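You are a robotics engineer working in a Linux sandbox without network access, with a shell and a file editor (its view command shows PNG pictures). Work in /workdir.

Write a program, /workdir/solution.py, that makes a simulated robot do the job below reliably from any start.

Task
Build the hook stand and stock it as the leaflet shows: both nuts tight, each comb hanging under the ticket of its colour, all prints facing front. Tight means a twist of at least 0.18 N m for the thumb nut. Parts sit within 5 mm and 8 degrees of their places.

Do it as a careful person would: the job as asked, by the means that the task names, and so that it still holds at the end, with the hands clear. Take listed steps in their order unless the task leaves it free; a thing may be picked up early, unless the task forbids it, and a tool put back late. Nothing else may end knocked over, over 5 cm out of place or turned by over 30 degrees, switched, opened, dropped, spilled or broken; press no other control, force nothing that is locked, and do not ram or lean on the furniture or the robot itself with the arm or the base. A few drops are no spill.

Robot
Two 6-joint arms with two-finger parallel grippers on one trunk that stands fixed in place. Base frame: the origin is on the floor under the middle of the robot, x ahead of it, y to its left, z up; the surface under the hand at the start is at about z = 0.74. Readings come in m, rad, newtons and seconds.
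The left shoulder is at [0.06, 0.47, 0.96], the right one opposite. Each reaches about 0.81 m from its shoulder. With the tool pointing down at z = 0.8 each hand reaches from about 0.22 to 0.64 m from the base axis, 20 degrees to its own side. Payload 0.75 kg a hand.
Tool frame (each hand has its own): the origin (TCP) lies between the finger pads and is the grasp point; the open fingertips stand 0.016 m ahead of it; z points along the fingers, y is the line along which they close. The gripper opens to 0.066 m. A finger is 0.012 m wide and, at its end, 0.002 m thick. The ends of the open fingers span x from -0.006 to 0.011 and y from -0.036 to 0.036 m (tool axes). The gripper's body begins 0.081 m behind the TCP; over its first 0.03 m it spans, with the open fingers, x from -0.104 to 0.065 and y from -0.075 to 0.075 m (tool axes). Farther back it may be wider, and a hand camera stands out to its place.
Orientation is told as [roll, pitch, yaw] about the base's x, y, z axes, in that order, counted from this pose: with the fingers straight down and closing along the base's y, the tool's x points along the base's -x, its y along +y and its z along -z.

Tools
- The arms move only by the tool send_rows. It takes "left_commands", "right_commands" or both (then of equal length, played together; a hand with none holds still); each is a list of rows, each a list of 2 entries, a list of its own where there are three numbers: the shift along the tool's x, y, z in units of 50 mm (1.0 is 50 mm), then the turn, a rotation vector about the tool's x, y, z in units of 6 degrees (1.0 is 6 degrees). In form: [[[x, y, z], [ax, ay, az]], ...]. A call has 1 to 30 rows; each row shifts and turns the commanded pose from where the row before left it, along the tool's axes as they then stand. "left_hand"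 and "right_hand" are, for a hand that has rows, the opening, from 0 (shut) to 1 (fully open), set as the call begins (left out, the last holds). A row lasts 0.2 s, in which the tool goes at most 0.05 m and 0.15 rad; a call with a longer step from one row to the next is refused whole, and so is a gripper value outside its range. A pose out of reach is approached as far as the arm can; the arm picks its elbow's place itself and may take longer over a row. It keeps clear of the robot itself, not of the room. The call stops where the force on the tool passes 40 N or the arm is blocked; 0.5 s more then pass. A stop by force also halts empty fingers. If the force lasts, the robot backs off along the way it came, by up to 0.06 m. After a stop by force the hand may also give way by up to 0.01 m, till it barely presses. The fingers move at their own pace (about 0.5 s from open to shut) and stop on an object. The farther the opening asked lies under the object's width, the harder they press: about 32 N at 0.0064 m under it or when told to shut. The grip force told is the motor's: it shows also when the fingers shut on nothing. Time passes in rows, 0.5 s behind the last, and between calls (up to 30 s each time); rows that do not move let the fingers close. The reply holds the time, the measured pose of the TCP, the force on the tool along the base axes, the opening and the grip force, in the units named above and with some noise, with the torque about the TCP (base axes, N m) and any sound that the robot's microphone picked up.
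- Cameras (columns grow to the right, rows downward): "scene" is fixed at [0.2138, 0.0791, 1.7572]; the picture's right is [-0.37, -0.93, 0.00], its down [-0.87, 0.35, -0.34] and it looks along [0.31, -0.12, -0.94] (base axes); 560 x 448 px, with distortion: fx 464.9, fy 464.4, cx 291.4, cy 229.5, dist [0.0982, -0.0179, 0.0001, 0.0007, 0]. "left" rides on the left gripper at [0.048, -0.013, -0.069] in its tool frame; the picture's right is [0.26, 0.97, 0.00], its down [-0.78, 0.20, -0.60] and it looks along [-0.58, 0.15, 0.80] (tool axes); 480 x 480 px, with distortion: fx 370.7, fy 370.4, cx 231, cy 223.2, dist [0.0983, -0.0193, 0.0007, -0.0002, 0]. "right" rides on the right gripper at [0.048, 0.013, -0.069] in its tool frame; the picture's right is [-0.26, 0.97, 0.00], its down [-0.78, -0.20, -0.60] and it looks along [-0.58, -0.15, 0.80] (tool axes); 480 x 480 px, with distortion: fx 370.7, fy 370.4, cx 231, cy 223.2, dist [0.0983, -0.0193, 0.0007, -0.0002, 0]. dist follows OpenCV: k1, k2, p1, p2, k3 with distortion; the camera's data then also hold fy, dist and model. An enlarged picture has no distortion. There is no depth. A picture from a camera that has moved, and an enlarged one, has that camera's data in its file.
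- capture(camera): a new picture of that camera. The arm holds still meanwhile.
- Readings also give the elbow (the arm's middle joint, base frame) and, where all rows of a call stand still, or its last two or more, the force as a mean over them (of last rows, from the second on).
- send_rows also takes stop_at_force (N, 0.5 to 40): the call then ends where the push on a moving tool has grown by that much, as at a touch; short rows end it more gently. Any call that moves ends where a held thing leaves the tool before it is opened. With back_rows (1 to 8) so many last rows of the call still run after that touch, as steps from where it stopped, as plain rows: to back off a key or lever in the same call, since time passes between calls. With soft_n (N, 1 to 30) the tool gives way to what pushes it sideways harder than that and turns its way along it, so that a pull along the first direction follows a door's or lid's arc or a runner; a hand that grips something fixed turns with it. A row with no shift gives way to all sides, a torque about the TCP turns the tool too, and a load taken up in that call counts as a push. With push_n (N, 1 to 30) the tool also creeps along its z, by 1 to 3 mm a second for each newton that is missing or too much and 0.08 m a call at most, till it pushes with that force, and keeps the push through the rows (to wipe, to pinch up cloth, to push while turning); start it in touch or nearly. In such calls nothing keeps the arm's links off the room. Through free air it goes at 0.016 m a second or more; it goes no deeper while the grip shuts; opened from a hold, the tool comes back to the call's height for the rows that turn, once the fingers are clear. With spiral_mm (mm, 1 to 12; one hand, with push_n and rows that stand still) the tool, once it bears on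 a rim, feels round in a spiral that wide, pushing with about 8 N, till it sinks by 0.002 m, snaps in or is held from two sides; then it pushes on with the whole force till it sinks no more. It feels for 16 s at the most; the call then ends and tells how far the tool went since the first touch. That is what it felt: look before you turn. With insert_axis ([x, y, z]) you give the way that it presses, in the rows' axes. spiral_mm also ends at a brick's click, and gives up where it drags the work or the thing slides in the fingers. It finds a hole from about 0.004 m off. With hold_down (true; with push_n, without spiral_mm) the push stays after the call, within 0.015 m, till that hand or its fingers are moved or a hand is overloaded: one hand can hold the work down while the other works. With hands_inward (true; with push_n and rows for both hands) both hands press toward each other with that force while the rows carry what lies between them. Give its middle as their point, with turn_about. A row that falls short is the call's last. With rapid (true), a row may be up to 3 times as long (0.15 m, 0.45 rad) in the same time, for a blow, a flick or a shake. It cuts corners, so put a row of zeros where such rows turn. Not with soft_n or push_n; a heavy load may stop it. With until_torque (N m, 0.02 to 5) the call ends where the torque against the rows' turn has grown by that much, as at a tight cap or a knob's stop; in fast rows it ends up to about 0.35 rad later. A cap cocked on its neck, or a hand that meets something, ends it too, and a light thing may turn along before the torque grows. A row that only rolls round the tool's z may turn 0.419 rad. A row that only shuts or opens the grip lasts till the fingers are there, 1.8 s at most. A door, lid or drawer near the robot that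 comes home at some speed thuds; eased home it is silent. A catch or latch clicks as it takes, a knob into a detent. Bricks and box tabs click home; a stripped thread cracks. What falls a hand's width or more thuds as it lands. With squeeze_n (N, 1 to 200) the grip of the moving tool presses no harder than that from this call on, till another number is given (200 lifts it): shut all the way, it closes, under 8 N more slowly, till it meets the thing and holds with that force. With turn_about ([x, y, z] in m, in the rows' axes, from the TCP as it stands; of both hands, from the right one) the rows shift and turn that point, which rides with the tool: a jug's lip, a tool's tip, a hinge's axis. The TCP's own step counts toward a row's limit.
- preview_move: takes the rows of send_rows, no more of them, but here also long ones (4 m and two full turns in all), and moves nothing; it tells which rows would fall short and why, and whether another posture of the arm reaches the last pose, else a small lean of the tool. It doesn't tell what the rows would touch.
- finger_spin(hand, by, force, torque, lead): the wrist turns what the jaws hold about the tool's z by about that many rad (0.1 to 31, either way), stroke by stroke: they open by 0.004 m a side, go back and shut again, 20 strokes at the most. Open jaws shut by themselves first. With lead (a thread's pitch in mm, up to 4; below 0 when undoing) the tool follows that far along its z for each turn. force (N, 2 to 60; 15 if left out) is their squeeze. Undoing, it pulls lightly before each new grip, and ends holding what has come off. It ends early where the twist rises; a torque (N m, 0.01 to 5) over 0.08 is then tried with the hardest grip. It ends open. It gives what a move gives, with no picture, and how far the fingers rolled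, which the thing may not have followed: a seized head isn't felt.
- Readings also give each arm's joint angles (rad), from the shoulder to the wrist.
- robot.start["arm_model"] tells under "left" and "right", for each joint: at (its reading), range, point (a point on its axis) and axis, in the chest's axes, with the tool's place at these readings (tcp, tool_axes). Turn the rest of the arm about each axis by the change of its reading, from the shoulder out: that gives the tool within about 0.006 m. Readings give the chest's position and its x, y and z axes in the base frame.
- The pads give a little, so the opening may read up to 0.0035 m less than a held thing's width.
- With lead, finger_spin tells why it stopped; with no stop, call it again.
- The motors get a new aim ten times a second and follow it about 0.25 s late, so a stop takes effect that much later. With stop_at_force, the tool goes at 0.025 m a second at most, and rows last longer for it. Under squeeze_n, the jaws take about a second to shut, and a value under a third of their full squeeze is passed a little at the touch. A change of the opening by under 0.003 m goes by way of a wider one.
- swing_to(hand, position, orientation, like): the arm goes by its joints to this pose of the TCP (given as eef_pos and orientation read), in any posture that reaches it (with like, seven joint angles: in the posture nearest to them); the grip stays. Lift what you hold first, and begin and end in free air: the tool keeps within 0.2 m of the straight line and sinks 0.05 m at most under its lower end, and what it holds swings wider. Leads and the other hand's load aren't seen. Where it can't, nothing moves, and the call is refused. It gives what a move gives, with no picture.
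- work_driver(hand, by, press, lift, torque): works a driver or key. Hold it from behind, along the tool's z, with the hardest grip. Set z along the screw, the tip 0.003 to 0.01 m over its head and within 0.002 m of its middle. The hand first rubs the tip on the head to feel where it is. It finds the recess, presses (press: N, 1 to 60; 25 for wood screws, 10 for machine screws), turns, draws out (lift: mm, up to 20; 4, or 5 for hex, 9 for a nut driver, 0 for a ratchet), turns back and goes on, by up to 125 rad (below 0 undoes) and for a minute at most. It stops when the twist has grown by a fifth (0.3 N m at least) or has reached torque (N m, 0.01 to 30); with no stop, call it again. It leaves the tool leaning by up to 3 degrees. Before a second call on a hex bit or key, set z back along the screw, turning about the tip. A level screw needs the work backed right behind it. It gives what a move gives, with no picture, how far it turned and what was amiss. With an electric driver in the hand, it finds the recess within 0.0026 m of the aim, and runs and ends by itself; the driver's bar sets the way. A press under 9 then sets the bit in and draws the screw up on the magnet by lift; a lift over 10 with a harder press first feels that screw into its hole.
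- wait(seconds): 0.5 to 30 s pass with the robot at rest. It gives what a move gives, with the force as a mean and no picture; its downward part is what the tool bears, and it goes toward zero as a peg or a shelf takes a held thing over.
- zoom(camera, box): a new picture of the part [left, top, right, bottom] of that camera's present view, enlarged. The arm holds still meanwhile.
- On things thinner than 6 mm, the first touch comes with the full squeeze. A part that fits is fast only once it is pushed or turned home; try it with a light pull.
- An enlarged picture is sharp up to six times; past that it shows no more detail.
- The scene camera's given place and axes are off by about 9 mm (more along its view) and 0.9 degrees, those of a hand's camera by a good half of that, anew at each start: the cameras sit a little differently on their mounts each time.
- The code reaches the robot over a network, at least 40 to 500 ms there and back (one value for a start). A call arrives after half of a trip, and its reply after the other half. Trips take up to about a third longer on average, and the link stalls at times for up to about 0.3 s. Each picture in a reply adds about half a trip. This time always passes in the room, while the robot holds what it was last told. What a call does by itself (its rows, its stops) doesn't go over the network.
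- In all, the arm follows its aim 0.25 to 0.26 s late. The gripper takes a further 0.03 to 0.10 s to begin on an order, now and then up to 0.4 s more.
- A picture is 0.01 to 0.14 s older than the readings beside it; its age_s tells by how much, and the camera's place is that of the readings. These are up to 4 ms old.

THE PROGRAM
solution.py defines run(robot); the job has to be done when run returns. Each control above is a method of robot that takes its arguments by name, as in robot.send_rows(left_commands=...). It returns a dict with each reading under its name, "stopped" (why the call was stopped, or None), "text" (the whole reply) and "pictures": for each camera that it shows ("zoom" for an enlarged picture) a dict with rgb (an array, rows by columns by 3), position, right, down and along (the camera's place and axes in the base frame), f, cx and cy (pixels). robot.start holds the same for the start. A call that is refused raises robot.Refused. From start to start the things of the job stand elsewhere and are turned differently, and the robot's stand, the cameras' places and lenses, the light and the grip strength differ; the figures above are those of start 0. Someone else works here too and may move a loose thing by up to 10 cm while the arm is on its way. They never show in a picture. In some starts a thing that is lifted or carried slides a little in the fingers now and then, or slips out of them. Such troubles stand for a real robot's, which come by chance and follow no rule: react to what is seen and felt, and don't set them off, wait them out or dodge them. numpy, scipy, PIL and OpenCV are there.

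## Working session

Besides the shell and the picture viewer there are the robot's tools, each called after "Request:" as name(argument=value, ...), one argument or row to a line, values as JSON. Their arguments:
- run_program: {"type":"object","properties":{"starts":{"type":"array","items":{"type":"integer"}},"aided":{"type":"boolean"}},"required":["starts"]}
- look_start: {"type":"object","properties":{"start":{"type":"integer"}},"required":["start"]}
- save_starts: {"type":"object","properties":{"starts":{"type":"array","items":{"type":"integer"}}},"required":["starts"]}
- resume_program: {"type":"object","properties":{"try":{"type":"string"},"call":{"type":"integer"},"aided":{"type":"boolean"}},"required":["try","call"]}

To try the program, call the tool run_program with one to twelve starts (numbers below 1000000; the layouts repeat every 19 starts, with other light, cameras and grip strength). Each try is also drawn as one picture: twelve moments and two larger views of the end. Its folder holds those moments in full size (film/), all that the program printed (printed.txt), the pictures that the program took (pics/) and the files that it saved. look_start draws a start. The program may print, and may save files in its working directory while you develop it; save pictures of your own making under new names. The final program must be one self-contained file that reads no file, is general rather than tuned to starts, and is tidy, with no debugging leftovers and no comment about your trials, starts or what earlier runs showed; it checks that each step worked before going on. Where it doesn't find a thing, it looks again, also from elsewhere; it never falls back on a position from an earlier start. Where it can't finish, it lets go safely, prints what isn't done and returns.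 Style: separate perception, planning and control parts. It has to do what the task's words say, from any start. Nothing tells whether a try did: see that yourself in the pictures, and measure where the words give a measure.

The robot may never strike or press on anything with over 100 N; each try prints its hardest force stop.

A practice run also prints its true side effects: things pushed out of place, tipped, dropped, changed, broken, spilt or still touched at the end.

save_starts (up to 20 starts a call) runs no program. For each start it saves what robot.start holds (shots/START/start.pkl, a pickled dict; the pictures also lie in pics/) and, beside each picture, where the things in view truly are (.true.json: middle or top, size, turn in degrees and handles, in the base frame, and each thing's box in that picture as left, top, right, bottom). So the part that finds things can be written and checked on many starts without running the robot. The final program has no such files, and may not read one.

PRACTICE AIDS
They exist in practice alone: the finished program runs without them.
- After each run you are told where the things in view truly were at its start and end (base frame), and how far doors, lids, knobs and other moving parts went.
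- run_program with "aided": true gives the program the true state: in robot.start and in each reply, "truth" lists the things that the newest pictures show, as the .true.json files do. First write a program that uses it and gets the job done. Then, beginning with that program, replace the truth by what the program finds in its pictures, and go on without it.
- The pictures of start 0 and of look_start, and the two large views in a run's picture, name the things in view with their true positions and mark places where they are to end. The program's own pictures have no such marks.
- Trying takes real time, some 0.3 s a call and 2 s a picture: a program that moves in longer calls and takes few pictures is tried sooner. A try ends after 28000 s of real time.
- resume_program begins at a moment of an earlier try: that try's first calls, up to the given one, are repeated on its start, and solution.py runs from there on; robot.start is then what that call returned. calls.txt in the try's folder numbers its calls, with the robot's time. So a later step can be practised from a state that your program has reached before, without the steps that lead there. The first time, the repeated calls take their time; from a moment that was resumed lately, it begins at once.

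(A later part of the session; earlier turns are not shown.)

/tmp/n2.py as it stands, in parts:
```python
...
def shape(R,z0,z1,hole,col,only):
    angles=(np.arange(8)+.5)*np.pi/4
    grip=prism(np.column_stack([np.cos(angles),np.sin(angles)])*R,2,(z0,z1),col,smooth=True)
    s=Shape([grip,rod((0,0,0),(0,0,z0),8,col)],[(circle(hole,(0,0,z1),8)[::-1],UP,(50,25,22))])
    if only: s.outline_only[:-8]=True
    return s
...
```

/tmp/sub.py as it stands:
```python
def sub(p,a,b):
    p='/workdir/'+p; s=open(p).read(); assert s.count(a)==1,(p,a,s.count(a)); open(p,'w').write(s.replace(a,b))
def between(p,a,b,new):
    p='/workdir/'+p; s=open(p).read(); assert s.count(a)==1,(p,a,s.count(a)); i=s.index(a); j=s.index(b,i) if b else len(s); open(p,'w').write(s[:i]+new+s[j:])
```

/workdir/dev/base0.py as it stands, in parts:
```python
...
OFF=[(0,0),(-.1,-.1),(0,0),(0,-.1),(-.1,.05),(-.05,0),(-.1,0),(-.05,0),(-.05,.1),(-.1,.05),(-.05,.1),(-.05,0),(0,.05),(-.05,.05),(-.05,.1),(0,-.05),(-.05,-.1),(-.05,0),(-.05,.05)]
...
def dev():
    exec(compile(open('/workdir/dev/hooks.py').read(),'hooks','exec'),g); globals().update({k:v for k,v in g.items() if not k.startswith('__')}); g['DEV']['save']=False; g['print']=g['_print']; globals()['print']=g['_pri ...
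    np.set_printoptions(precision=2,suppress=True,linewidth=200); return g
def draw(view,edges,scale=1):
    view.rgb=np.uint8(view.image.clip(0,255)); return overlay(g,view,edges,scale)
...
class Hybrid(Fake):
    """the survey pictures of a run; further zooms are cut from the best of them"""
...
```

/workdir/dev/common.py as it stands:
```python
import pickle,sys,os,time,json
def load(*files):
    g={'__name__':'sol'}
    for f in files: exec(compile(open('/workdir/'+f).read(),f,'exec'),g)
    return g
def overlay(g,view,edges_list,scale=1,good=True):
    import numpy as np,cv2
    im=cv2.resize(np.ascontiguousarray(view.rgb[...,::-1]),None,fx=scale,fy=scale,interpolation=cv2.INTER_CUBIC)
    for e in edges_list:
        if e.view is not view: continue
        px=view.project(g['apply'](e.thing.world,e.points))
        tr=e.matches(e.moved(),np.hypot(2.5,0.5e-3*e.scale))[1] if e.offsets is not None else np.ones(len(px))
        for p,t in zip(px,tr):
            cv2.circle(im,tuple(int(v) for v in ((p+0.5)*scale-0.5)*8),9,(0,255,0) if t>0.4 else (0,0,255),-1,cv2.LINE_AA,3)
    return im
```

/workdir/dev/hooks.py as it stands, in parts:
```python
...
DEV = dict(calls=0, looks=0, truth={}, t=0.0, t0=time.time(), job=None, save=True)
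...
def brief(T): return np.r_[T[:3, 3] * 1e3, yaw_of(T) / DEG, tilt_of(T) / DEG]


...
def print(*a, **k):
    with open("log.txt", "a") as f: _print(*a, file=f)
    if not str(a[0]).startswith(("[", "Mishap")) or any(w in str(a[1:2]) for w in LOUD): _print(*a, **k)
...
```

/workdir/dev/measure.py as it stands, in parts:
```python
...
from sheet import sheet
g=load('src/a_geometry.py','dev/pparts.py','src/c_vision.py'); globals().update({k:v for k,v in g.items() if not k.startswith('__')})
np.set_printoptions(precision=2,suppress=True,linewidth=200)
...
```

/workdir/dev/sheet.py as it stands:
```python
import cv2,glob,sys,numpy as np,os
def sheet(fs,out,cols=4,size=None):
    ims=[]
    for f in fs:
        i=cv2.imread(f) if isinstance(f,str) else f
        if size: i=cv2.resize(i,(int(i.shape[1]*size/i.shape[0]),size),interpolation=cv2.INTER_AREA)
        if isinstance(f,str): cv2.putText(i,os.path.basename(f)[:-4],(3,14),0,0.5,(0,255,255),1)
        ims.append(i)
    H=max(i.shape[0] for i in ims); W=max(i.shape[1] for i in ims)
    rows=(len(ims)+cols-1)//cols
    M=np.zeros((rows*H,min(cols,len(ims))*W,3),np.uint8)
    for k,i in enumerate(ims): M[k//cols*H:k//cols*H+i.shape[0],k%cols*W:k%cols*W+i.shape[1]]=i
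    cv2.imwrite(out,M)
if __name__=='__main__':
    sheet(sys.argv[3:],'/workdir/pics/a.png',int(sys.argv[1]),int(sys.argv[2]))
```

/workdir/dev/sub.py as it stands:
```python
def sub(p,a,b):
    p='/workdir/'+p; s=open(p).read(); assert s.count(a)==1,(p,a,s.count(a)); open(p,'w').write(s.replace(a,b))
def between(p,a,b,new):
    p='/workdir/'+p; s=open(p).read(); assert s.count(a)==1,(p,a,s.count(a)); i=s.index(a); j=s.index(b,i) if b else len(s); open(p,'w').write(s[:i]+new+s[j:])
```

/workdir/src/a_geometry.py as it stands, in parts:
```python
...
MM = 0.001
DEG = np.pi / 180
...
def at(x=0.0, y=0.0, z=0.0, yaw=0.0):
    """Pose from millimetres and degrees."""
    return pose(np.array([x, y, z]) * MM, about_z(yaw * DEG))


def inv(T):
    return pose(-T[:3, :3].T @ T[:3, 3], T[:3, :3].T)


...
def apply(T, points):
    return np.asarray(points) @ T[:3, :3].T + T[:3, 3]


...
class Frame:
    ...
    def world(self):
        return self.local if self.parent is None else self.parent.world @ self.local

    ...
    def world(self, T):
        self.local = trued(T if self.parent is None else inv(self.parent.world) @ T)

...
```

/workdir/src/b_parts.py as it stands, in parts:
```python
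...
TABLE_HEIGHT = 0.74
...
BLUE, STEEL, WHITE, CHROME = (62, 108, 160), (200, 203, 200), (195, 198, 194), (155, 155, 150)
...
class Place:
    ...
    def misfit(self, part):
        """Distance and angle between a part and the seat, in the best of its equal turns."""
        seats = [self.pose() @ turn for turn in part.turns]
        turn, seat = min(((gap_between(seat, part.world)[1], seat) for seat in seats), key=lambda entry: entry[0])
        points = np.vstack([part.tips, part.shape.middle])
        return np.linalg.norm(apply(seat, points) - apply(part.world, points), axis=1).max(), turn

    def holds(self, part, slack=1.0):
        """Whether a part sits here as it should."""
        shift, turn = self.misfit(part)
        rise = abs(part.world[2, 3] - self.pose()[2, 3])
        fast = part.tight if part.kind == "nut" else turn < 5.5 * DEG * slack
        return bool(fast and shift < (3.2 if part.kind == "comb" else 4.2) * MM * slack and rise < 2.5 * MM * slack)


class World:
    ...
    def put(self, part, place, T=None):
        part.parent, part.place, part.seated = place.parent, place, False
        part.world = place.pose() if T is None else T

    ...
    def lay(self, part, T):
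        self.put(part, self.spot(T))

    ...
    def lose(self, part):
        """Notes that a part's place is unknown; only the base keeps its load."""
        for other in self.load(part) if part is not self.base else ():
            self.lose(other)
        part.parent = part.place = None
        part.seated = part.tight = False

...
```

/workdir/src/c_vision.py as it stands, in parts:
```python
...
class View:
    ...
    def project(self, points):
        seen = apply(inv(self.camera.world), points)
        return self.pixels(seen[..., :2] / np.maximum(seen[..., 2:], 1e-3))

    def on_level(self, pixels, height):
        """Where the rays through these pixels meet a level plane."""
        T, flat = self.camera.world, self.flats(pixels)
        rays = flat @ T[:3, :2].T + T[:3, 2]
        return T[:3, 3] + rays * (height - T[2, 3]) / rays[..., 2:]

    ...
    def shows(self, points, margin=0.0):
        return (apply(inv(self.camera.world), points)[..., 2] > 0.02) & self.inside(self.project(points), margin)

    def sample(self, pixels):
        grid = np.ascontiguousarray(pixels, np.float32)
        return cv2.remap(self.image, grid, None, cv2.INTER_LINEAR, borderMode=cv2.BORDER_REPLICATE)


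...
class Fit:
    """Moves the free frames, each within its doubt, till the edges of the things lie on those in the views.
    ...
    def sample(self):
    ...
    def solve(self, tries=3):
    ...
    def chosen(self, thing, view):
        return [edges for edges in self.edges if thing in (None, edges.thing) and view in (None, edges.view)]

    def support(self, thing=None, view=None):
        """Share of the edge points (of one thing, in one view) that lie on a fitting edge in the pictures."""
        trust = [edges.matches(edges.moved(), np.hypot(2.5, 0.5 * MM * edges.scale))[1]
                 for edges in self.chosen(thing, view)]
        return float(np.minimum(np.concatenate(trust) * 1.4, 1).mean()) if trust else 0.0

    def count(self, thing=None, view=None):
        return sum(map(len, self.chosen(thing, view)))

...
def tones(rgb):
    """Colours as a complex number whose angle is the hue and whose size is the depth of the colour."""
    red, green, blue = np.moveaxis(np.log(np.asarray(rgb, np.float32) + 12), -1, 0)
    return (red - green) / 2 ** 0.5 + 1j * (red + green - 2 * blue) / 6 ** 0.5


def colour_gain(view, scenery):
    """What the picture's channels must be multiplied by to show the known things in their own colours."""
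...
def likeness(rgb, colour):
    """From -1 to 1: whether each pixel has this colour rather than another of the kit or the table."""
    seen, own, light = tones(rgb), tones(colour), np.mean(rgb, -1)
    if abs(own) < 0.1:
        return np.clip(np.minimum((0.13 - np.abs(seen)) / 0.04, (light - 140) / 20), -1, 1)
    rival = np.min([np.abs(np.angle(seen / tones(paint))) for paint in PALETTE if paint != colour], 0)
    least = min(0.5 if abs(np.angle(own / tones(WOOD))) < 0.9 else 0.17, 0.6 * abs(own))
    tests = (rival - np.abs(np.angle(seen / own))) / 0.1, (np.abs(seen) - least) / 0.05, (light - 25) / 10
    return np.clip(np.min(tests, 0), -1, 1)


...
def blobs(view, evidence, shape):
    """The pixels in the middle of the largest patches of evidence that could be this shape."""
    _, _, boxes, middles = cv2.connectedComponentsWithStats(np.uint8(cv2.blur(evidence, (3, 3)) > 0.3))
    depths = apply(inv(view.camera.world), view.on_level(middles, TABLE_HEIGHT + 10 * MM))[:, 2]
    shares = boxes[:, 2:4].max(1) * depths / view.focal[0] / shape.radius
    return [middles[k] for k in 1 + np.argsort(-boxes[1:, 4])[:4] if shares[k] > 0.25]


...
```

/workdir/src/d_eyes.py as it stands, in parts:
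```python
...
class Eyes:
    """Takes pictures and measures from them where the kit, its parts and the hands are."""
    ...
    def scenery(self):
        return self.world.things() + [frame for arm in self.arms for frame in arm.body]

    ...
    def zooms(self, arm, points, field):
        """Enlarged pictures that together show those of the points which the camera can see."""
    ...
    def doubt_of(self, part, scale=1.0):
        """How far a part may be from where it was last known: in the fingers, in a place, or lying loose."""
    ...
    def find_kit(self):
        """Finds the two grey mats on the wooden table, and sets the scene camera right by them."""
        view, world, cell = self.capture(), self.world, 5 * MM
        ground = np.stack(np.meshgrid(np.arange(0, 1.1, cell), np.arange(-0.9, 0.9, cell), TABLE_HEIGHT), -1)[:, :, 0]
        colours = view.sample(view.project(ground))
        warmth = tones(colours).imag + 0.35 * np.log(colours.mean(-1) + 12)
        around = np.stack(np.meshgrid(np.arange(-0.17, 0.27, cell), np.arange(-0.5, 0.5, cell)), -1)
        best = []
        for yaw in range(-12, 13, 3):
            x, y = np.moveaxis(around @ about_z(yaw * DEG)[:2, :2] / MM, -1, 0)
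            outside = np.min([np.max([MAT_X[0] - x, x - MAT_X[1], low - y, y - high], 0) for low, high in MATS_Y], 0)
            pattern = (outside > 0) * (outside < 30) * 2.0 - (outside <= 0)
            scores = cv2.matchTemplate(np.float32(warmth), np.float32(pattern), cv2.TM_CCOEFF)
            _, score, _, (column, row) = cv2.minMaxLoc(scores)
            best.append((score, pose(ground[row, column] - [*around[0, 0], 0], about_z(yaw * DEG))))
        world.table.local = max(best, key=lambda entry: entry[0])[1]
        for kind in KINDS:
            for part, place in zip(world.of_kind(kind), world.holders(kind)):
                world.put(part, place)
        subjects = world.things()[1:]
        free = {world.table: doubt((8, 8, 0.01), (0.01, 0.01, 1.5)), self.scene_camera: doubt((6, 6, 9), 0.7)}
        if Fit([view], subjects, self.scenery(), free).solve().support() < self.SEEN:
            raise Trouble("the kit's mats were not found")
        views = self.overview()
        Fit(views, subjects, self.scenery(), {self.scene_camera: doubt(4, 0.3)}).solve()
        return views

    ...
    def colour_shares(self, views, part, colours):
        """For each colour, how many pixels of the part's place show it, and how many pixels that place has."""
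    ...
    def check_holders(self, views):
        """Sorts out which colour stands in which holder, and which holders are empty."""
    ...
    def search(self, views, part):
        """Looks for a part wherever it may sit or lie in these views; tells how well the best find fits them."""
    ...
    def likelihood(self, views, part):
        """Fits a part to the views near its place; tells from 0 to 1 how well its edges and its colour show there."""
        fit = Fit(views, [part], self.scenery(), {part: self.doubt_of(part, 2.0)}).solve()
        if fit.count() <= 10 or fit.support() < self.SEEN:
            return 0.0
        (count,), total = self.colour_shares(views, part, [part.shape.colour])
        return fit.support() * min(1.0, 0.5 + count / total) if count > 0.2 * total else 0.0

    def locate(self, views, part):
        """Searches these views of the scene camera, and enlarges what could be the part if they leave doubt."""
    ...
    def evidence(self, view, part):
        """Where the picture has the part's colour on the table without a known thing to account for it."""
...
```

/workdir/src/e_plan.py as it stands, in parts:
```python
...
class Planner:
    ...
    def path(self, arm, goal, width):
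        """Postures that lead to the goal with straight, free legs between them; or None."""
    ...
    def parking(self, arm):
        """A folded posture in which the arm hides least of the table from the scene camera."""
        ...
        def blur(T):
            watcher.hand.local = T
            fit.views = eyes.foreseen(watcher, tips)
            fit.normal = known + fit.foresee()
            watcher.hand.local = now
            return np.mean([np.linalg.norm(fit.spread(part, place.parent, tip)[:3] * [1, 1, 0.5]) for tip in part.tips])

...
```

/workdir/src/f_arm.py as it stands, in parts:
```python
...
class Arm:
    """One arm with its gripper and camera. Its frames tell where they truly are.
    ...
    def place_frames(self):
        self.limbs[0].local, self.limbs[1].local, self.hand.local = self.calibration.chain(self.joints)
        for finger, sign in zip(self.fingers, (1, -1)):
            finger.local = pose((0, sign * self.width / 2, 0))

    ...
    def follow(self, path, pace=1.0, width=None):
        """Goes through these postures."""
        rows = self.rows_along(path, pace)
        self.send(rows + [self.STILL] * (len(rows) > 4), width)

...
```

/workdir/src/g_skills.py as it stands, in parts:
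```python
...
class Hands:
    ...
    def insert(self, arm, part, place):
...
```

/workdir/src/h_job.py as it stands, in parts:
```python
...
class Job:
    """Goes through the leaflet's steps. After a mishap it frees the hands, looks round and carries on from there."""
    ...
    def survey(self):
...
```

View /workdir/runs/030_start20/pics/006_zoom.png

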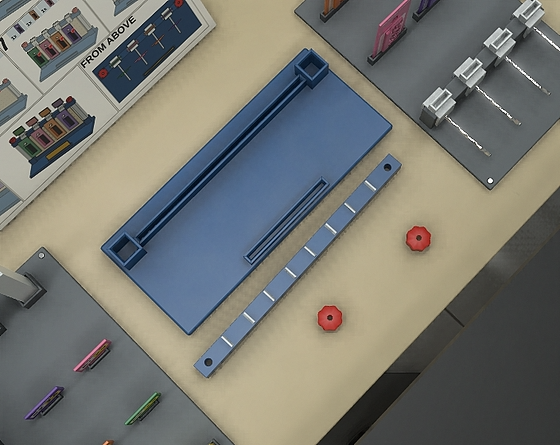

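```bash
cd /workdir/dev && cat > t_surv.py <<'EOF'
from base0 import *
import time
dev(); from base0 import *
L=Eyes.likelihood
def lk(self,views,part):
    T0=part.world; fit = Fit(views, [part], self.scenery(), {part: self.doubt_of(part, 2.0)}).solve(); T1=part.world
    (count,), total = self.colour_shares(views, part, [part.shape.colour]); part.world=T0
    r=L(self,views,part)
    if VERB: print('   ',part.name,brief(inv(self.world.table.world)@T0).round(),'->',brief(inv(self.world.table.world)@T1).round(),f'{fit.support():.2f}/{fit.count()} col {count}/{total} = {r:.2f}')
    return r
Eyes.likelihood=lk
VERB=len(sys.argv)==2
for run in sys.argv[1:]:
    j=Job(Hybrid(run)); DEV['job']=j; Arm.follow=lambda s,path,**k:(setattr(s,'joints',path[-1]),s.place_frames()); j.survey()
EOF
python3 t_surv.py 030_start20 2>&1 | cut -c1-200
```

```text
    base [ 98. -23.   0. 180.   0.] -> [  95.  -15.   -0. -179.    0.] 0.41/750 col 878/896 = 0.41
    base [ 98. -23.   0.  -0.   0.] -> [ 94. -15.   0.   1.   0.] 0.95/750 col 877/892 = 0.95
    base [ 120.  -22.    0. -164.    0.] -> [ 115.  -21.    0. -165.    0.] 0.09/723 col 753/896 = 0.00
    base [121. -24.   0.  16.   0.] -> [108. -21.   0.  11.   0.] 0.24/746 col 795/897 = 0.00
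    base [ 96. -15.   0. 180.   0.] -> [  95.  -15.   -0. -179.    0.] 0.41/750 col 880/897 = 0.41
    base [ 96. -15.   0.  -0.   0.] -> [ 94. -15.   0.   1.   0.] 0.95/750 col 875/892 = 0.95
    base [  90.  -14.    0. -160.    0.] -> [  87.  -17.    0. -163.    0.] 0.18/741 col 749/898 = 0.00
    base [ 91. -16.   0.  20.   0.] -> [ 88. -16.  -0.  17.   0.] 0.19/750 col 745/895 = 0.00
    base [ 96. -16.   0.  -0.   0.] -> [ 94. -15.   0.   1.   0.] 0.95/750 col 875/892 = 0.95
    base [ 96. -16.   0. 180.   0.] -> [  95.  -15.   -0. -179.    0.] 0.41/750 col 880/897 = 0.41
    base [ 75. -17.   0.  16.   0.] -> [ 82. -12.  -0.  10.   0.] 0.25/750 col 770/894 = 0.00
    base [  75.  -10.    0. -164.    0.] -> [  78.  -10.   -0. -170.    0.] 0.25/750 col 768/896 = 0.00
[0 0s 11r]  search1 base 0.95 [ 459.77 -106.39  740.13    0.91    0.12] 8.3s
    bar [137. -14. 149.   1.   0.] -> [130. -14. 149.   1.   2.] 0.28/370 col 119/820 = 0.00
[0 0s 12r]  search2 bar 0.0 0.0 1.2s
    nut [-80.  29.  -0.  96.   0.] -> [-79.  28.   0.  96.   0.] 1.00/8 col 394/407 = 0.00
    nut [-80.  29.  -0. -84.   0.] -> [-79.  28.   0. -84.   0.] 1.00/8 col 394/407 = 0.00
    nut [-80.  29.  -0. 132.   0.] -> [-79.  29.   0. 132.   0.] 1.00/10 col 416/427 = 0.00
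    nut [-80.  29.  -0. -48.   0.] -> [-79.  29.   0. -48.   0.] 1.00/10 col 416/427 = 0.00
    nut [-79.  29.  -0.  -0.   0.] -> [-80.  29.   0.  -0.   0.] 1.00/8 col 401/411 = 0.00
    nut [-79.  29.  -0. 180.   0.] -> [-80.  29.   0. 180.   0.] 1.00/8 col 401/411 = 0.00
    nut [-79.  29.  -0. 132.   0.] -> [-79.  29.   0. 132.   0.] 1.00/10 col 416/427 = 0.00
    nut [-79.  29.  -0. -48.   0.] -> [-79.  29.   0. -48.   0.] 1.00/10 col 416/427 = 0.00
    nut [ -90. -107.    0.   36.    0.] -> [ -89. -108.    0.   33.    0.] 0.98/9 col 445/454 = 0.00
    nut [ -90. -107.    0. -144.    0.] -> [ -89. -108.    0. -147.    0.] 0.98/9 col 445/454 = 0.00
    nut [ -90. -107.    0.  120.    0.] -> [ -89. -108.    0.  118.    0.] 0.96/9 col 441/457 = 0.00
    nut [ -90. -107.    0.  -60.    0.] -> [ -89. -108.    0.  -62.    0.] 0.96/9 col 441/457 = 0.00
    nut [ -80.   29.   16. -173.  180.] -> [-79.  28.  16. 153. 180.] 1.00/8 col 397/406 = 0.00
    nut [-80.  29.  16.   7. 180.] -> [-79.  28.  16. -27. 180.] 1.00/8 col 397/406 = 0.00
    nut [-80.  29.  16.  55. 180.] -> [ -79.   28.   17. -111.  180.] 1.00/10 col 411/422 = 0.00
    nut [ -80.   29.   16. -125.  180.] -> [-79.  28.  17.  69. 180.] 1.00/10 col 411/422 = 0.00
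    nut [-79.  29.  16.  55. 180.] -> [ -79.   28.   17. -107.  180.] 1.00/10 col 411/422 = 0.00
    nut [ -79.   29.   16. -125.  180.] -> [-79.  28.  17.  73. 180.] 1.00/10 col 411/422 = 0.00
    nut [-79.  29.  16. 151. 180.] -> [ -79.   28.   17. -113.  180.] 0.99/10 col 408/422 = 0.00
    nut [-79.  29.  16. -29. 180.] -> [-79.  28.  17.  67. 180.] 0.99/10 col 408/422 = 0.00
    nut [ -88.  -97.   13. -168.   90.] -> [ -88.  -93.   13. -140.   89.] 0.65/21 col 307/335 = 0.65
    nut [ -90. -107.   16.  163.  180.] -> [ -89. -109.   17. -139.  177.] 0.90/14 col 440/455 = 0.90
    nut [ -90. -107.   16.  -17.  180.] -> [ -89. -109.   17.   41.  177.] 0.90/14 col 440/455 = 0.90
    nut [ -90. -107.   16.   67.  180.] -> [ -89. -109.   17.   92.  178.] 0.93/13 col 449/465 = 0.93
[0 0s 16r]  search3 nut 0.93 [ 277.42 -200.99  756.73   91.74  177.98] 4.6s
    nut [-80.  29.  -0.  96.   0.] -> [-79.  28.   0.  96.   0.] 1.00/8 col 394/407 = 0.00
    nut [-80.  29.  -0. -84.   0.] -> [-79.  28.   0. -84.   0.] 1.00/8 col 394/407 = 0.00
    nut [-80.  29.  -0. 132.   0.] -> [-79.  29.   0. 132.   0.] 1.00/10 col 416/427 = 0.00
    nut [-80.  29.  -0. -48.   0.] -> [-79.  29.   0. -48.   0.] 1.00/10 col 416/427 = 0.00
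    nut [-79.  29.  -0.  -0.   0.] -> [-80.  29.   0.  -0.   0.] 1.00/8 col 401/411 = 0.00
    nut [-79.  29.  -0. 180.   0.] -> [-80.  29.   0. 180.   0.] 1.00/8 col 401/411 = 0.00
    nut [-79.  29.  -0. 132.   0.] -> [-79.  29.   0. 132.   0.] 1.00/10 col 416/427 = 0.00
    nut [-79.  29.  -0. -48.   0.] -> [-79.  29.   0. -48.   0.] 1.00/10 col 416/427 = 0.00
    nut [ -80.   29.   16. -173.  180.] -> [-79.  28.  16. 153. 180.] 1.00/8 col 397/406 = 0.00
    nut [-80.  29.  16.   7. 180.] -> [-79.  28.  16. -27. 180.] 1.00/8 col 397/406 = 0.00
    nut [-80.  29.  16.  55. 180.] -> [ -79.   28.   17. -111.  180.] 1.00/10 col 411/422 = 0.00
    nut [ -80.   29.   16. -125.  180.] -> [-79.  28.  17.  69. 180.] 1.00/10 col 411/422 = 0.00
    nut [-79.  29.  16.  55. 180.] -> [ -79.   28.   17. -107.  180.] 1.00/10 col 411/422 = 0.00
    nut [ -79.   29.   16. -125.  180.] -> [-79.  28.  17.  73. 180.] 1.00/10 col 411/422 = 0.00
    nut [-79.  29.  16. 151. 180.] -> [ -79.   28.   17. -114.  180.] 0.99/10 col 408/422 = 0.00
    nut [-79.  29.  16. -29. 180.] -> [-79.  28.  17.  66. 180.] 0.99/10 col 408/422 = 0.00
[0 0s 19r]  search4 nut 0.0 0.0 2.7s
    nut [-80.  29.  -0.  96.   0.] -> [-79.  29.   0.  93.   0.] 0.89/42 col 638/651 = 0.89
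    nut [-80.  29.  -0. -84.   0.] -> [-79.  29.   0. -87.   0.] 0.89/42 col 638/651 = 0.89
    nut [-80.  29.  -0. 132.   0.] -> [-79.  29.   0. 137.   0.] 0.89/42 col 660/674 = 0.89
    nut [-80.  29.  -0. -48.   0.] -> [-79.  29.   0. -43.   0.] 0.89/42 col 660/674 = 0.89
    nut [-79.  29.  -0.  -0.   0.] -> [-79.  29.   0.   2.   0.] 0.89/42 col 635/651 = 0.89
    nut [-79.  29.  -0. 180.   0.] -> [ -79.   29.    0. -178.    0.] 0.89/42 col 635/651 = 0.89
    nut [-79.  29.  -0. 132.   0.] -> [-79.  29.   0. 137.   0.] 0.89/42 col 660/675 = 0.89
    nut [-79.  29.  -0. -48.   0.] -> [-79.  29.   0. -43.   0.] 0.89/42 col 660/675 = 0.89
    nut [-79.  29.  -0.  48.   0.] -> [-79.  29.   0.  47.   0.] 0.89/42 col 660/675 = 0.89
    nut [ -79.   29.   -0. -132.    0.] -> [ -79.   29.    0. -133.    0.] 0.89/42 col 660/675 = 0.89
    nut [-79.  29.  -0. 132.   0.] -> [-79.  29.   0. 137.   0.] 0.89/42 col 658/672 = 0.89
    nut [-79.  29.  -0. -48.   0.] -> [-79.  29.   0. -43.   0.] 0.89/42 col 658/672 = 0.89
[0 0s 23r]  search5 nut 0.89 [286.25 -62.91 740.01   2.46   0.01] 3.6s
```

```bash
cd /workdir && python3 - <<'EOF'
import sys; sys.path.insert(0, "/workdir/dev")
from sub import *
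sub("src/d_eyes.py", '''        if fit.count() <= 10 or fit.support() < self.SEEN:
            return 0.0
        (count,), total = self.colour_shares(views, part, [part.shape.colour])
        return fit.support() * min(1.0, 0.5 + count / total) if count > 0.2 * total else 0.0
''', '''        if fit.support() < self.SEEN:
            return 0.0
        (count,), total = self.colour_shares(views, part, [part.shape.colour])
        return fit.support() * min(1, fit.count() / 30) * min(1, 0.5 + count / total) if count > 0.2 * total else 0.0
''')
sub("src/d_eyes.py", '''                world.put(part, place)
                found.append((self.likelihood(views, part), place, part.world))
''', '''                world.put(part, place)
                if not any(earlier.holds(part, 1.5, False) for _, earlier, _ in found[1:]):
                    found.append((self.likelihood(views, part), place, part.world))
''')
sub("src/d_eyes.py", '''                if not any(earlier.holds(part, 1.5, False) for _, earlier, _ in found[1:]):
''', '''                if all((earlier.misfit(part) > np.array([5 * MM, 9 * DEG])).any() for _, earlier, _ in found[1:]):
''')
EOF
cd dev && cat > /tmp/t1.py <<'EOF'
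import sys; sys.path.insert(0,'/workdir/dev')
from base0 import *
j=Job(Hybrid('030_start20')); Arm.follow=lambda s,path,**k:(setattr(s,'joints',path[-1]),s.place_frames())
for a in j.arms: a.follow([j.planner.parking(a)])
v=j.eyes.find_kit(); j.eyes.check_holders(v); j.eyes.search(v,j.world.base); bar=j.world.parts[4]
ev=[j.eyes.evidence(x,bar) for x in v]
print([blobs(x,e,bar.shape) for x,e in zip(v,ev)], bar.lies[0])
cv2.imwrite('/workdir/pics/a.png',np.hstack([np.uint8((e+1)*127) for e in ev])[::2,::2])
EOF
rm -f ../pics/a.png; python3 /tmp/t1.py
```

```text
[[], [], []] [[1. 0. 0. 0.]
 [0. 1. 0. 0.]
 [0. 0. 1. 0.]
 [0. 0. 0. 1.]]
```

View /workdir/pics/a.png

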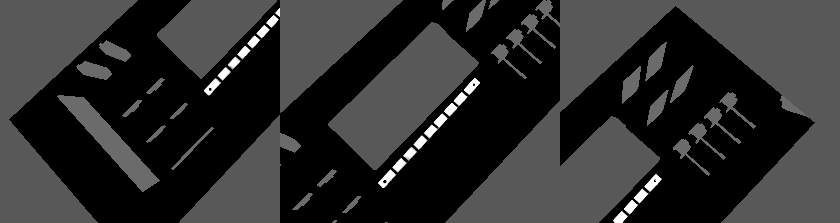

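```bash
cd /workdir && python3 - <<'EOF'
import sys; sys.path.insert(0, "/workdir/dev")
from sub import *
sub("src/c_vision.py", '''    _, _, boxes, middles = cv2.connectedComponentsWithStats(np.uint8(cv2.blur(evidence, (3, 3)) > 0.3))
''', '''    gap = 1 + 2 * int(0.04 * shape.radius * view.focal[0] / (view.camera.world[2, 3] - TABLE_HEIGHT))
    patches = cv2.morphologyEx(np.uint8(cv2.blur(evidence, (3, 3)) > 0.3), cv2.MORPH_CLOSE, np.ones((gap, gap)))
    _, _, boxes, middles = cv2.connectedComponentsWithStats(patches)
''')
EOF
cd dev && sed -i 's/^Eyes.likelihood=lk/if len(sys.argv)==2: Eyes.likelihood=lk/; s/; j.survey()$/; j.survey(); print(run, [p.name for p in j.doubted])/' t_surv.py; (python3 t_surv.py 030_start{20,26,27,31,23,29} >/tmp/o1 & python3 t_surv.py 030_start{24,37} 029_start{3,15,16,35} > /tmp/o2; wait; cat /tmp/o1 /tmp/o2) 2>&1 | python3 -c "
import sys,re
for l in sys.stdin:
    m=re.search(r'search\d+ (.*?) ([\d.]+) (\[.*\]|0.0) ([\d.]+)s',l)
    if m: v=m[3].strip('[]').split(); print(m[1],m[2],'t'+(v[4] if len(v)>4 else '-')[:3],m[4]+'s',end=' | ')
    else: print(l.strip()[:200])"
```

```text
base 0.95 t0.1 7.6s | bar 0.85 t0.0 3.1s | nut 0.46 t88. 2.2s | nut 0.96 t0.0 3.6s | nut 0.33 t0. 1.4s | nut 0.89 t0.0 1.7s | 030_start20 []
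base 0.95 t0.1 7.0s | bar 0.91 t0.0 3.2s | nut 0.65 t174 1.3s | nut 0.94 t0.0 1.5s | nut 0.65 t174 1.1s | nut 0.92 t0.0 0.9s | 030_start26 []
base 0.95 t0.0 8.6s | bar 0.91 t0.0 4.5s | nut 0.43 t175 1.7s | nut 0.93 t0.0 3.0s | nut 0.32 t179 1.2s | nut 0.92 t0.0 1.6s | 030_start27 []
base 0.96 t0.0 9.6s | bar 0.88 t0.1 4.0s | nut 0.65 t175 1.8s | nut 0.87 t0.0 2.4s | nut 0.27 t0. 1.5s | nut 0.83 t0.0 1.7s | 030_start31 []
base 0.93 t0.0 11.7s | bar 0.89 t0.0 5.1s | nut 0.57 t176 2.0s | nut 0.93 t0.0 2.5s | nut 0.57 t176 1.1s | nut 0.9 t0.0 1.8s | 030_start23 []
base 0.96 t0.1 7.2s | bar 0.0 t- 9.5s | nut 0.32 t179 1.8s | nut 0.93 t0.0 2.5s | nut 0.31 t0. 1.4s | nut 0.87 t0.0 1.5s | 030_start29 ['bar']
base 0.94 t0.0 8.4s | bar 0.6 t0.0 18.0s | nut 0.31 t179 1.9s | nut 0.94 t0.0 2.7s | nut 0.27 t0. 1.8s | nut 0.88 t0.0 1.8s | 030_start24 []
base 0.92 t0.1 7.9s | bar 0.88 t0.0 3.3s | nut 0.73 t87. 2.6s | nut 0.58 t177 1.4s | nut 0.92 t0.0 1.5s | 030_start37 []
[0 0s 61r]   absent hook
base 0.96 t0.0 9.0s | bar 0.89 t0.1 3.8s | nut 0.47 t0. 2.4s | nut 0.86 t0.0 3.3s | nut 0.47 t0. 1.8s | nut 0.83 t0.0 1.8s | hook 0.84 t98. 36.4s | 029_start3 []
[0 0s 127r]   absent hook
base 0.95 t0.0 9.1s | bar 0.88 t0.1 3.7s | nut 0.5 t176 1.6s | nut 0.87 t0.0 1.7s | nut 0.27 t0. 1.1s | nut 0.82 t0.0 1.4s | hook 0.63 t89. 30.0s | hook 0.56 t87. 44.8s | 029_start15 []
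[0 0s 227r]   absent hook
base 0.91 t0.0 10.7s | bar 0.86 t0. 4.2s | nut 0.7 t0. 1.4s | nut 0.62 t87. 2.3s | nut 0.83 t0.0 1.9s | hook 0.91 t25. 33.4s | 029_start16 []
[0 0s 288r]   absent hook
base 0.96 t0.1 12.0s | bar 0.94 t0.1 4.7s | nut 0.55 t174 2.4s | nut 0.92 t0.0 3.0s | nut 0.52 t176 1.6s | nut 0.9 t0.0 1.3s | hook 0.9 t25. 39.3s | 029_start35 []
```

```bash
cd /workdir && python3 - <<'EOF'
import sys; sys.path.insert(0, "/workdir/dev")
from sub import *
between("src/d_eyes.py", "    def locate(self, views, part):", "    def evidence(self", '''    def locate(self, views, part):
        """Searches these views of the scene camera; for a small part, enlargements of what could be that part."""
        if part.shape.radius < 0.1:
            self.world.lose(part)
            found = [[view.on_level(blob, TABLE_HEIGHT + 10 * MM)
                      for blob in blobs(view, self.evidence(view, part), part.shape)] for view in views]
            spots = [spot for group in itertools.zip_longest(*found) for spot in group if spot is not None]
            views = self.zooms(None, spots[:5], max(3.5 * part.shape.radius, self.FIELD))
        return self.search(views, part)

''')
EOF
cd dev; python3 t_surv.py 030_start29 | grep " bar" | cut -c1-160; python3 t_surv.py 030_start24 | grep " bar" | cut -c1-160; cd ..; rm -f pics/a.png; python3 dev/sheet.py 3 400 runs/030_start29/pics/006_zoom.png runs/030_start24/pics/00{6,7}_zoom.png
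```

```text
    bar [ 87.  -4. 149. 176.   0.] -> [ 72.  -7. 149. 174.   5.] 0.17/452 col 698/812 = 0.00
    bar [ 107. -146.    0.   48.    0.] -> [ 112. -155.   -0.   48.    0.] 0.10/269 col 154/480 = 0.00
    bar [ 138. -101.    0.   68.    0.] -> [128. -97.  -0.  69.   0.] 0.07/237 col 325/593 = 0.00
    bar [ 143. -329.    0.  108.    0.] -> [ 137. -331.   -0.  109.    0.] 0.04/145 col 0/360 = 0.00
    bar [-271. -216.   -0.  160.    0.] -> [-275. -212.    0.  161.    0.] 0.10/84 col 0/262 = 0.00
    bar [ 72. 181.  -0. 152.   0.] -> [ 72. 183.  -0. 152.   0.] 0.08/352 col 56/548 = 0.00
    bar [ 51. 188.  -0. 160.   0.] -> [ 43. 195.  -0. 163.   0.] 0.18/342 col 122/498 = 0.00
    bar [ 101. -154.   10.   48.   90.] -> [  92. -153.    9.   51.   90.] 0.13/107 col 242/588 = 0.00
    bar [ 114. -139.   10. -132.   90.] -> [ 116. -133.    9. -134.   88.] 0.09/127 col 269/675 = 0.00
    bar [ 142.  -92.   10. -112.   90.] -> [ 131.  -87.   10. -107.   90.] 0.08/109 col 337/630 = 0.00
    bar [ 133. -113.   10. -120.   90.] -> [ 123. -113.   10. -120.   91.] 0.07/118 col 340/615 = 0.00
    bar [ 213. -298.   10.  -72.   90.] -> [ 211. -294.    9.  -72.   89.] 0.02/62 col 0/434 = 0.00
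    bar [ 119. -374.   10.  108.   90.] -> [ 116. -373.   10.  102.   90.] 0.05/92 col 0/187 = 0.00
    bar [-346.   29.   10.  160.   90.] -> [-346.   29.   10.  160.   90.] 0.00/0 col 0/27 = 0.00
    bar [-220. -376.   10.  -20.   90.] -> [-223. -379.   10.  -18.   92.] 0.08/56 col 0/269 = 0.00
    bar [ 81. 177.  10. 152.  90.] -> [ 77. 180.  10. 153.  91.] 0.05/204 col 66/564 = 0.00
    bar [ 63. 186.  10. -28.  90.] -> [ 62. 196.  10. -33.  88.] 0.06/196 col 65/573 = 0.00
    bar [ 41. 191.  10. -20.  90.] -> [ 35. 193.  10. -18.  89.] 0.16/181 col 116/538 = 0.00
    bar [ 60. 184.  10. 160.  90.] -> [ 53. 191.  10. 164.  89.] 0.14/212 col 125/525 = 0.00
[0 0s 24r]  search2 bar 0.0 0.0 10.7s
    bar [129.  -1. 149.  10.   0.] -> [119.  -2. 149.  10.   3.] 0.24/484 col 116/833 = 0.00
    bar [-130. -140.   -0.    0.    0.] -> [-127. -134.    0.    2.    0.] 0.60/397 col 641/783 = 0.60
    bar [-110. -137.   -0.    8.    0.] -> [-121. -134.    0.    7.    0.] 0.33/394 col 387/779 = 0.00
    bar [-129. -357.   -0.  176.    0.] -> [-131. -374.    0.  179.    0.] 0.14/242 col 190/555 = 0.00
    bar [-128. -133.   -0.    0.    0.] -> [-128. -134.    0.    2.    0.] 0.60/397 col 640/788 = 0.60
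    bar [354. 174.   0. 140.   0.] -> [367. 176.   0. 141.   0.] 0.31/75 col 37/546 = 0.00
    bar [-140. -140.   10.    0.   90.] -> [-139. -139.   10.    1.   89.] 0.29/225 col 534/818 = 0.00
    bar [-120. -140.   23.   48.  180.] -> [-133. -140.   23.  -75.  177.] 0.34/197 col 475/818 = 0.00
    bar [-119. -140.   10. -180.   90.] -> [-123. -138.   10. -177.   87.] 0.25/190 col 437/823 = 0.00
    bar [-127. -133.   23.   52.  180.] -> [-130. -134.   23.   60.  179.] 0.32/215 col 601/855 = 0.00
    bar [-117. -130.   10. -180.   90.] -> [-121. -133.   10. -176.   90.] 0.33/238 col 543/844 = 0.00
[0 0s 52r]  search2 bar 0.6 [ 293.14 -122.16  740.06    1.23    0.02] 26.6s
```

View /workdir/pics/a.png

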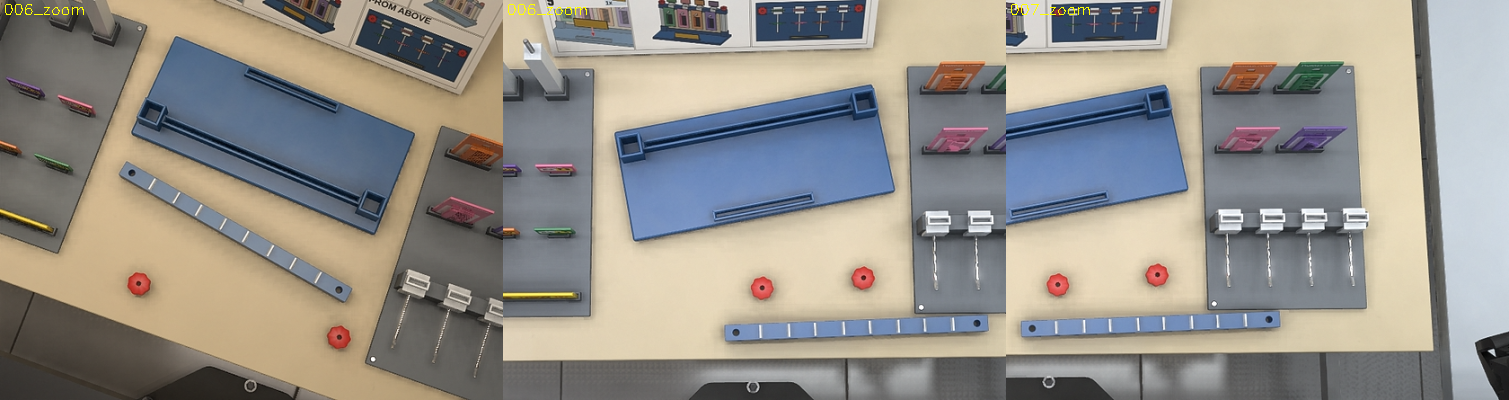

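```bash
cd /workdir/dev && cat > /tmp/t1.py <<'EOF'
import sys; sys.path.insert(0,'/workdir/dev')
from base0 import *
Arm.follow=lambda s,path,**k:(setattr(s,'joints',path[-1]),s.place_frames())
for run in sys.argv[1:]:
    j=Job(Hybrid(run)); w=j.world
    for a in j.arms: a.follow([j.planner.parking(a)])
    v=j.eyes.find_kit()[1]; n=int(run.split('start')[1])%19
    t=[x for x in j.arms[0].robot.truth if x['name']=='hook bar'][0]
    T=w.table.world@at(*(np.array(t['centre'][:2])-[.47+OFF[n][0],OFF[n][1]])*1e3,0,t['yaw']+90)
    gain=colour_gain(v,j.eyes.scenery())
    c=v.sample(v.project(apply(T,[[(0,y*MM,.02) for y in (-135,-102,-68,-34,0,34,68,102,135)]])))[0]*gain
    pts=apply(w.table.world,np.array([[(x,y,6) for x in range(-100,200,12) for y in (205,215,-215,-222)]])*MM); m=v.sample(v.project(pts))[0][v.shows(pts[0])]*gain
    e=tones(BLUE)/abs(tones(BLUE))
    print(run,gain,'bar',np.median(c,0).round(),np.sort((tones(c)/e).real)[[1,4,7]],np.angle(np.median(tones(c).real)/e+1j*np.median(tones(c).imag)/e).round(2),'mat',np.percentile((tones(m)/e).real,[10,50,90]))
EOF
python3 /tmp/t1.py 030_start{20,26,27,31,23,29,24,37} 029_start{3,15,16,35}
```

```text
030_start20 [1.19 1.17 1.09] bar [124. 148. 171.] [0.18 0.21 0.24] 0.02 mat [-0.02 -0.01 -0.  ]
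030_start26 [1.24 1.27 1.21] bar [ 98. 127. 161.] [0.29 0.31 0.33] 0.06 mat [0.01 0.01 0.02]
030_start27 [1.13 1.1  1.01] bar [115. 139. 162.] [0.2  0.23 0.23] -0.01 mat [-0.02 -0.01  0.  ]
030_start31 [1.26 1.21 1.06] bar [123. 147. 166.] [0.2  0.2  0.21] -0.0 mat [-0.01 -0.    0.  ]
030_start23 [1.26 1.23 1.17] bar [107. 133. 161.] [0.24 0.27 0.31] 0.04 mat [-0.01 -0.01 -0.  ]
030_start29 [1.08 1.14 1.13] bar [136. 159. 175.] [0.15 0.16 0.18] -0.01 mat [-0.02 -0.02 -0.01]
030_start24 [0.95 0.94 0.85] bar [110. 135. 158.] [0.21 0.22 0.23] 0.01 mat [-0.01 -0.    0.  ]
030_start37 [1.03 1.06 1.03] bar [ 96. 128. 158.] [0.3  0.32 0.33] 0.02 mat [-0.02 -0.    0.01]
029_start3 [1.3  1.19 1.09] bar [106. 133. 163.] [0.27 0.27 0.28] 0.06 mat [0.01 0.02 0.03]
029_start15 [1.16 1.07 0.96] bar [115. 142. 165.] [0.21 0.24 0.25] -0.02 mat [-0.    0.    0.01]
029_start16 [1.18 1.24 1.28] bar [ 70. 108. 150.] [0.46 0.49 0.54] 0.0 mat [-0.03  0.02  0.03]
029_start35 [1.23 1.2  1.11] bar [ 96. 125. 160.] [0.3  0.32 0.33] 0.07 mat [0.   0.02 0.02]
```

```bash
cd /workdir && python3 - <<'EOF'
import sys; sys.path.insert(0, "/workdir/dev")
from sub import *
sub("src/c_vision.py", "< 0.9 else 0.17, 0.6 * abs(own))", "< 0.9 else 0.1, 0.6 * abs(own))")
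EOF
cd dev; grep -n "def overlay" -A16 common.py; cat > /tmp/t1.py <<'EOF'
import sys; sys.path.insert(0,'/workdir/dev')
from base0 import *
j=Job(Hybrid('030_start24')); Arm.follow=lambda s,path,**k:(setattr(s,'joints',path[-1]),s.place_frames())
for a in j.arms: a.follow([j.planner.parking(a)])
v=j.eyes.find_kit(); j.eyes.check_holders(v); w=j.world; bar=w.parts[4]
w.lay(bar,w.table.world@at(-128,-134,0,2))
fit=Fit(v,[bar],j.eyes.scenery(),{bar:j.eyes.doubt_of(bar,2)}).solve(); print([fit.support(view=x) for x in v])
cv2.imwrite('/workdir/pics/a.png',draw(v[1],fit.chosen(None,v[1]),3)[3*330:3*400,3*235:3*555])
EOF
rm -f ../pics/a.png; python3 /tmp/t1.py
```

```text
6:def overlay(g,view,edges_list,scale=1,good=True):
7-    import numpy as np,cv2
8-    im=cv2.resize(np.ascontiguousarray(view.rgb[...,::-1]),None,fx=scale,fy=scale,interpolation=cv2.INTER_CUBIC)
9-    for e in edges_list:
10-        if e.view is not view: continue
11-        px=view.project(g['apply'](e.thing.world,e.points))
12-        tr=e.matches(e.moved(),np.hypot(2.5,0.5e-3*e.scale))[1] if e.offsets is not None else np.ones(len(px))
13-        for p,t in zip(px,tr):
14-            cv2.circle(im,tuple(int(v) for v in ((p+0.5)*scale-0.5)*8),9,(0,255,0) if t>0.4 else (0,0,255),-1,cv2.LINE_AA,3)
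15-    return im
[0.6039985359171182, 0.5948140446851684, 0.5966666743429415]
```

View /workdir/pics/a.png

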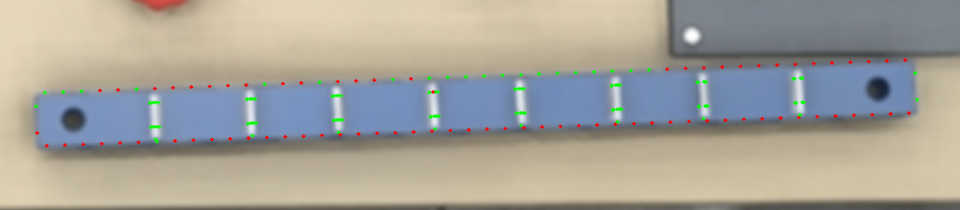

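```bash
cd /workdir/dev && cat > /tmp/fmt.py <<'EOF'
import sys,re
for l in sys.stdin:
    m=re.search(r'search\d+ (.*?) ([\d.]+) (\[.*\]|0.0) ([\d.]+)s',l)
    if m: v=m[3].strip('[]').split(); print(m[1],m[2],'t'+(v[4] if len(v)>4 else '-')[:3],m[4]+'s',end=' | ')
    elif 'absent' not in l: print(l.strip()[:200])
EOF
(python3 t_surv.py 030_start{20,26,27,31,23,29,24,37} >/tmp/o1 & python3 t_surv.py 029_start{3,15,16,35} > /tmp/o2; wait; cat /tmp/o1 /tmp/o2) 2>&1 | python3 /tmp/fmt.py
```

```text
base 0.95 t0.1 11.6s | bar 0.85 t0.0 4.4s | nut 0.95 t0.0 1.4s | nut 0.86 t0.0 0.5s | 030_start20 []
base 0.95 t0.1 6.8s | bar 0.91 t0.0 3.6s | nut 0.89 t0.0 0.4s | nut 0.93 t0.0 0.6s | 030_start26 []
base 0.94 t0.0 7.1s | bar 0.91 t0.0 4.7s | nut 0.91 t0.0 0.7s | nut 0.91 t0.0 0.5s | 030_start27 []
base 0.96 t0.0 9.2s | bar 0.88 t0.1 4.5s | nut 0.85 t0.0 1.1s | nut 0.79 t0.0 0.5s | 030_start31 []
base 0.93 t0.0 11.9s | bar 0.89 t0.0 4.8s | nut 0.91 t0.0 1.3s | nut 0.93 t0.0 0.5s | 030_start23 []
base 0.96 t0.1 9.1s | bar 0.89 t0.0 4.5s | nut 0.91 t0.0 1.1s | nut 0.86 t0.0 0.6s | 030_start29 []
base 0.94 t0.0 12.9s | bar 0.6 t0.0 28.3s | nut 0.88 t0.0 1.5s | nut 0.86 t0.0 0.7s | 030_start24 []
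base 0.92 t0.1 9.4s | bar 0.88 t0.0 2.8s | nut 0.98 t0.0 1.0s | nut 0.9 t0.0 0.4s | 030_start37 []
base 0.96 t0.0 11.5s | bar 0.89 t0.1 5.0s | nut 0.82 t0.0 1.2s | nut 0.78 t0.0 0.5s | hook 0.65 t101 24.7s | 029_start3 []
base 0.95 t0.0 7.5s | bar 0.88 t0.1 3.4s | nut 0.84 t0.0 1.5s | nut 0.78 t0.0 0.6s | hook 0.54 t87. 13.9s | 029_start15 ['hook']
base 0.91 t0.0 10.8s | bar 0.86 t0. 3.1s | nut 0.93 t0.0 1.2s | nut 0.87 t0.0 0.5s | hook 0.83 t25. 11.9s | 029_start16 []
base 0.96 t0.1 9.6s | bar 0.94 t0.1 4.2s | nut 0.92 t0.0 1.0s | nut 0.91 t0.0 0.7s | hook 0.72 t25. 15.9s | 029_start35 []
```

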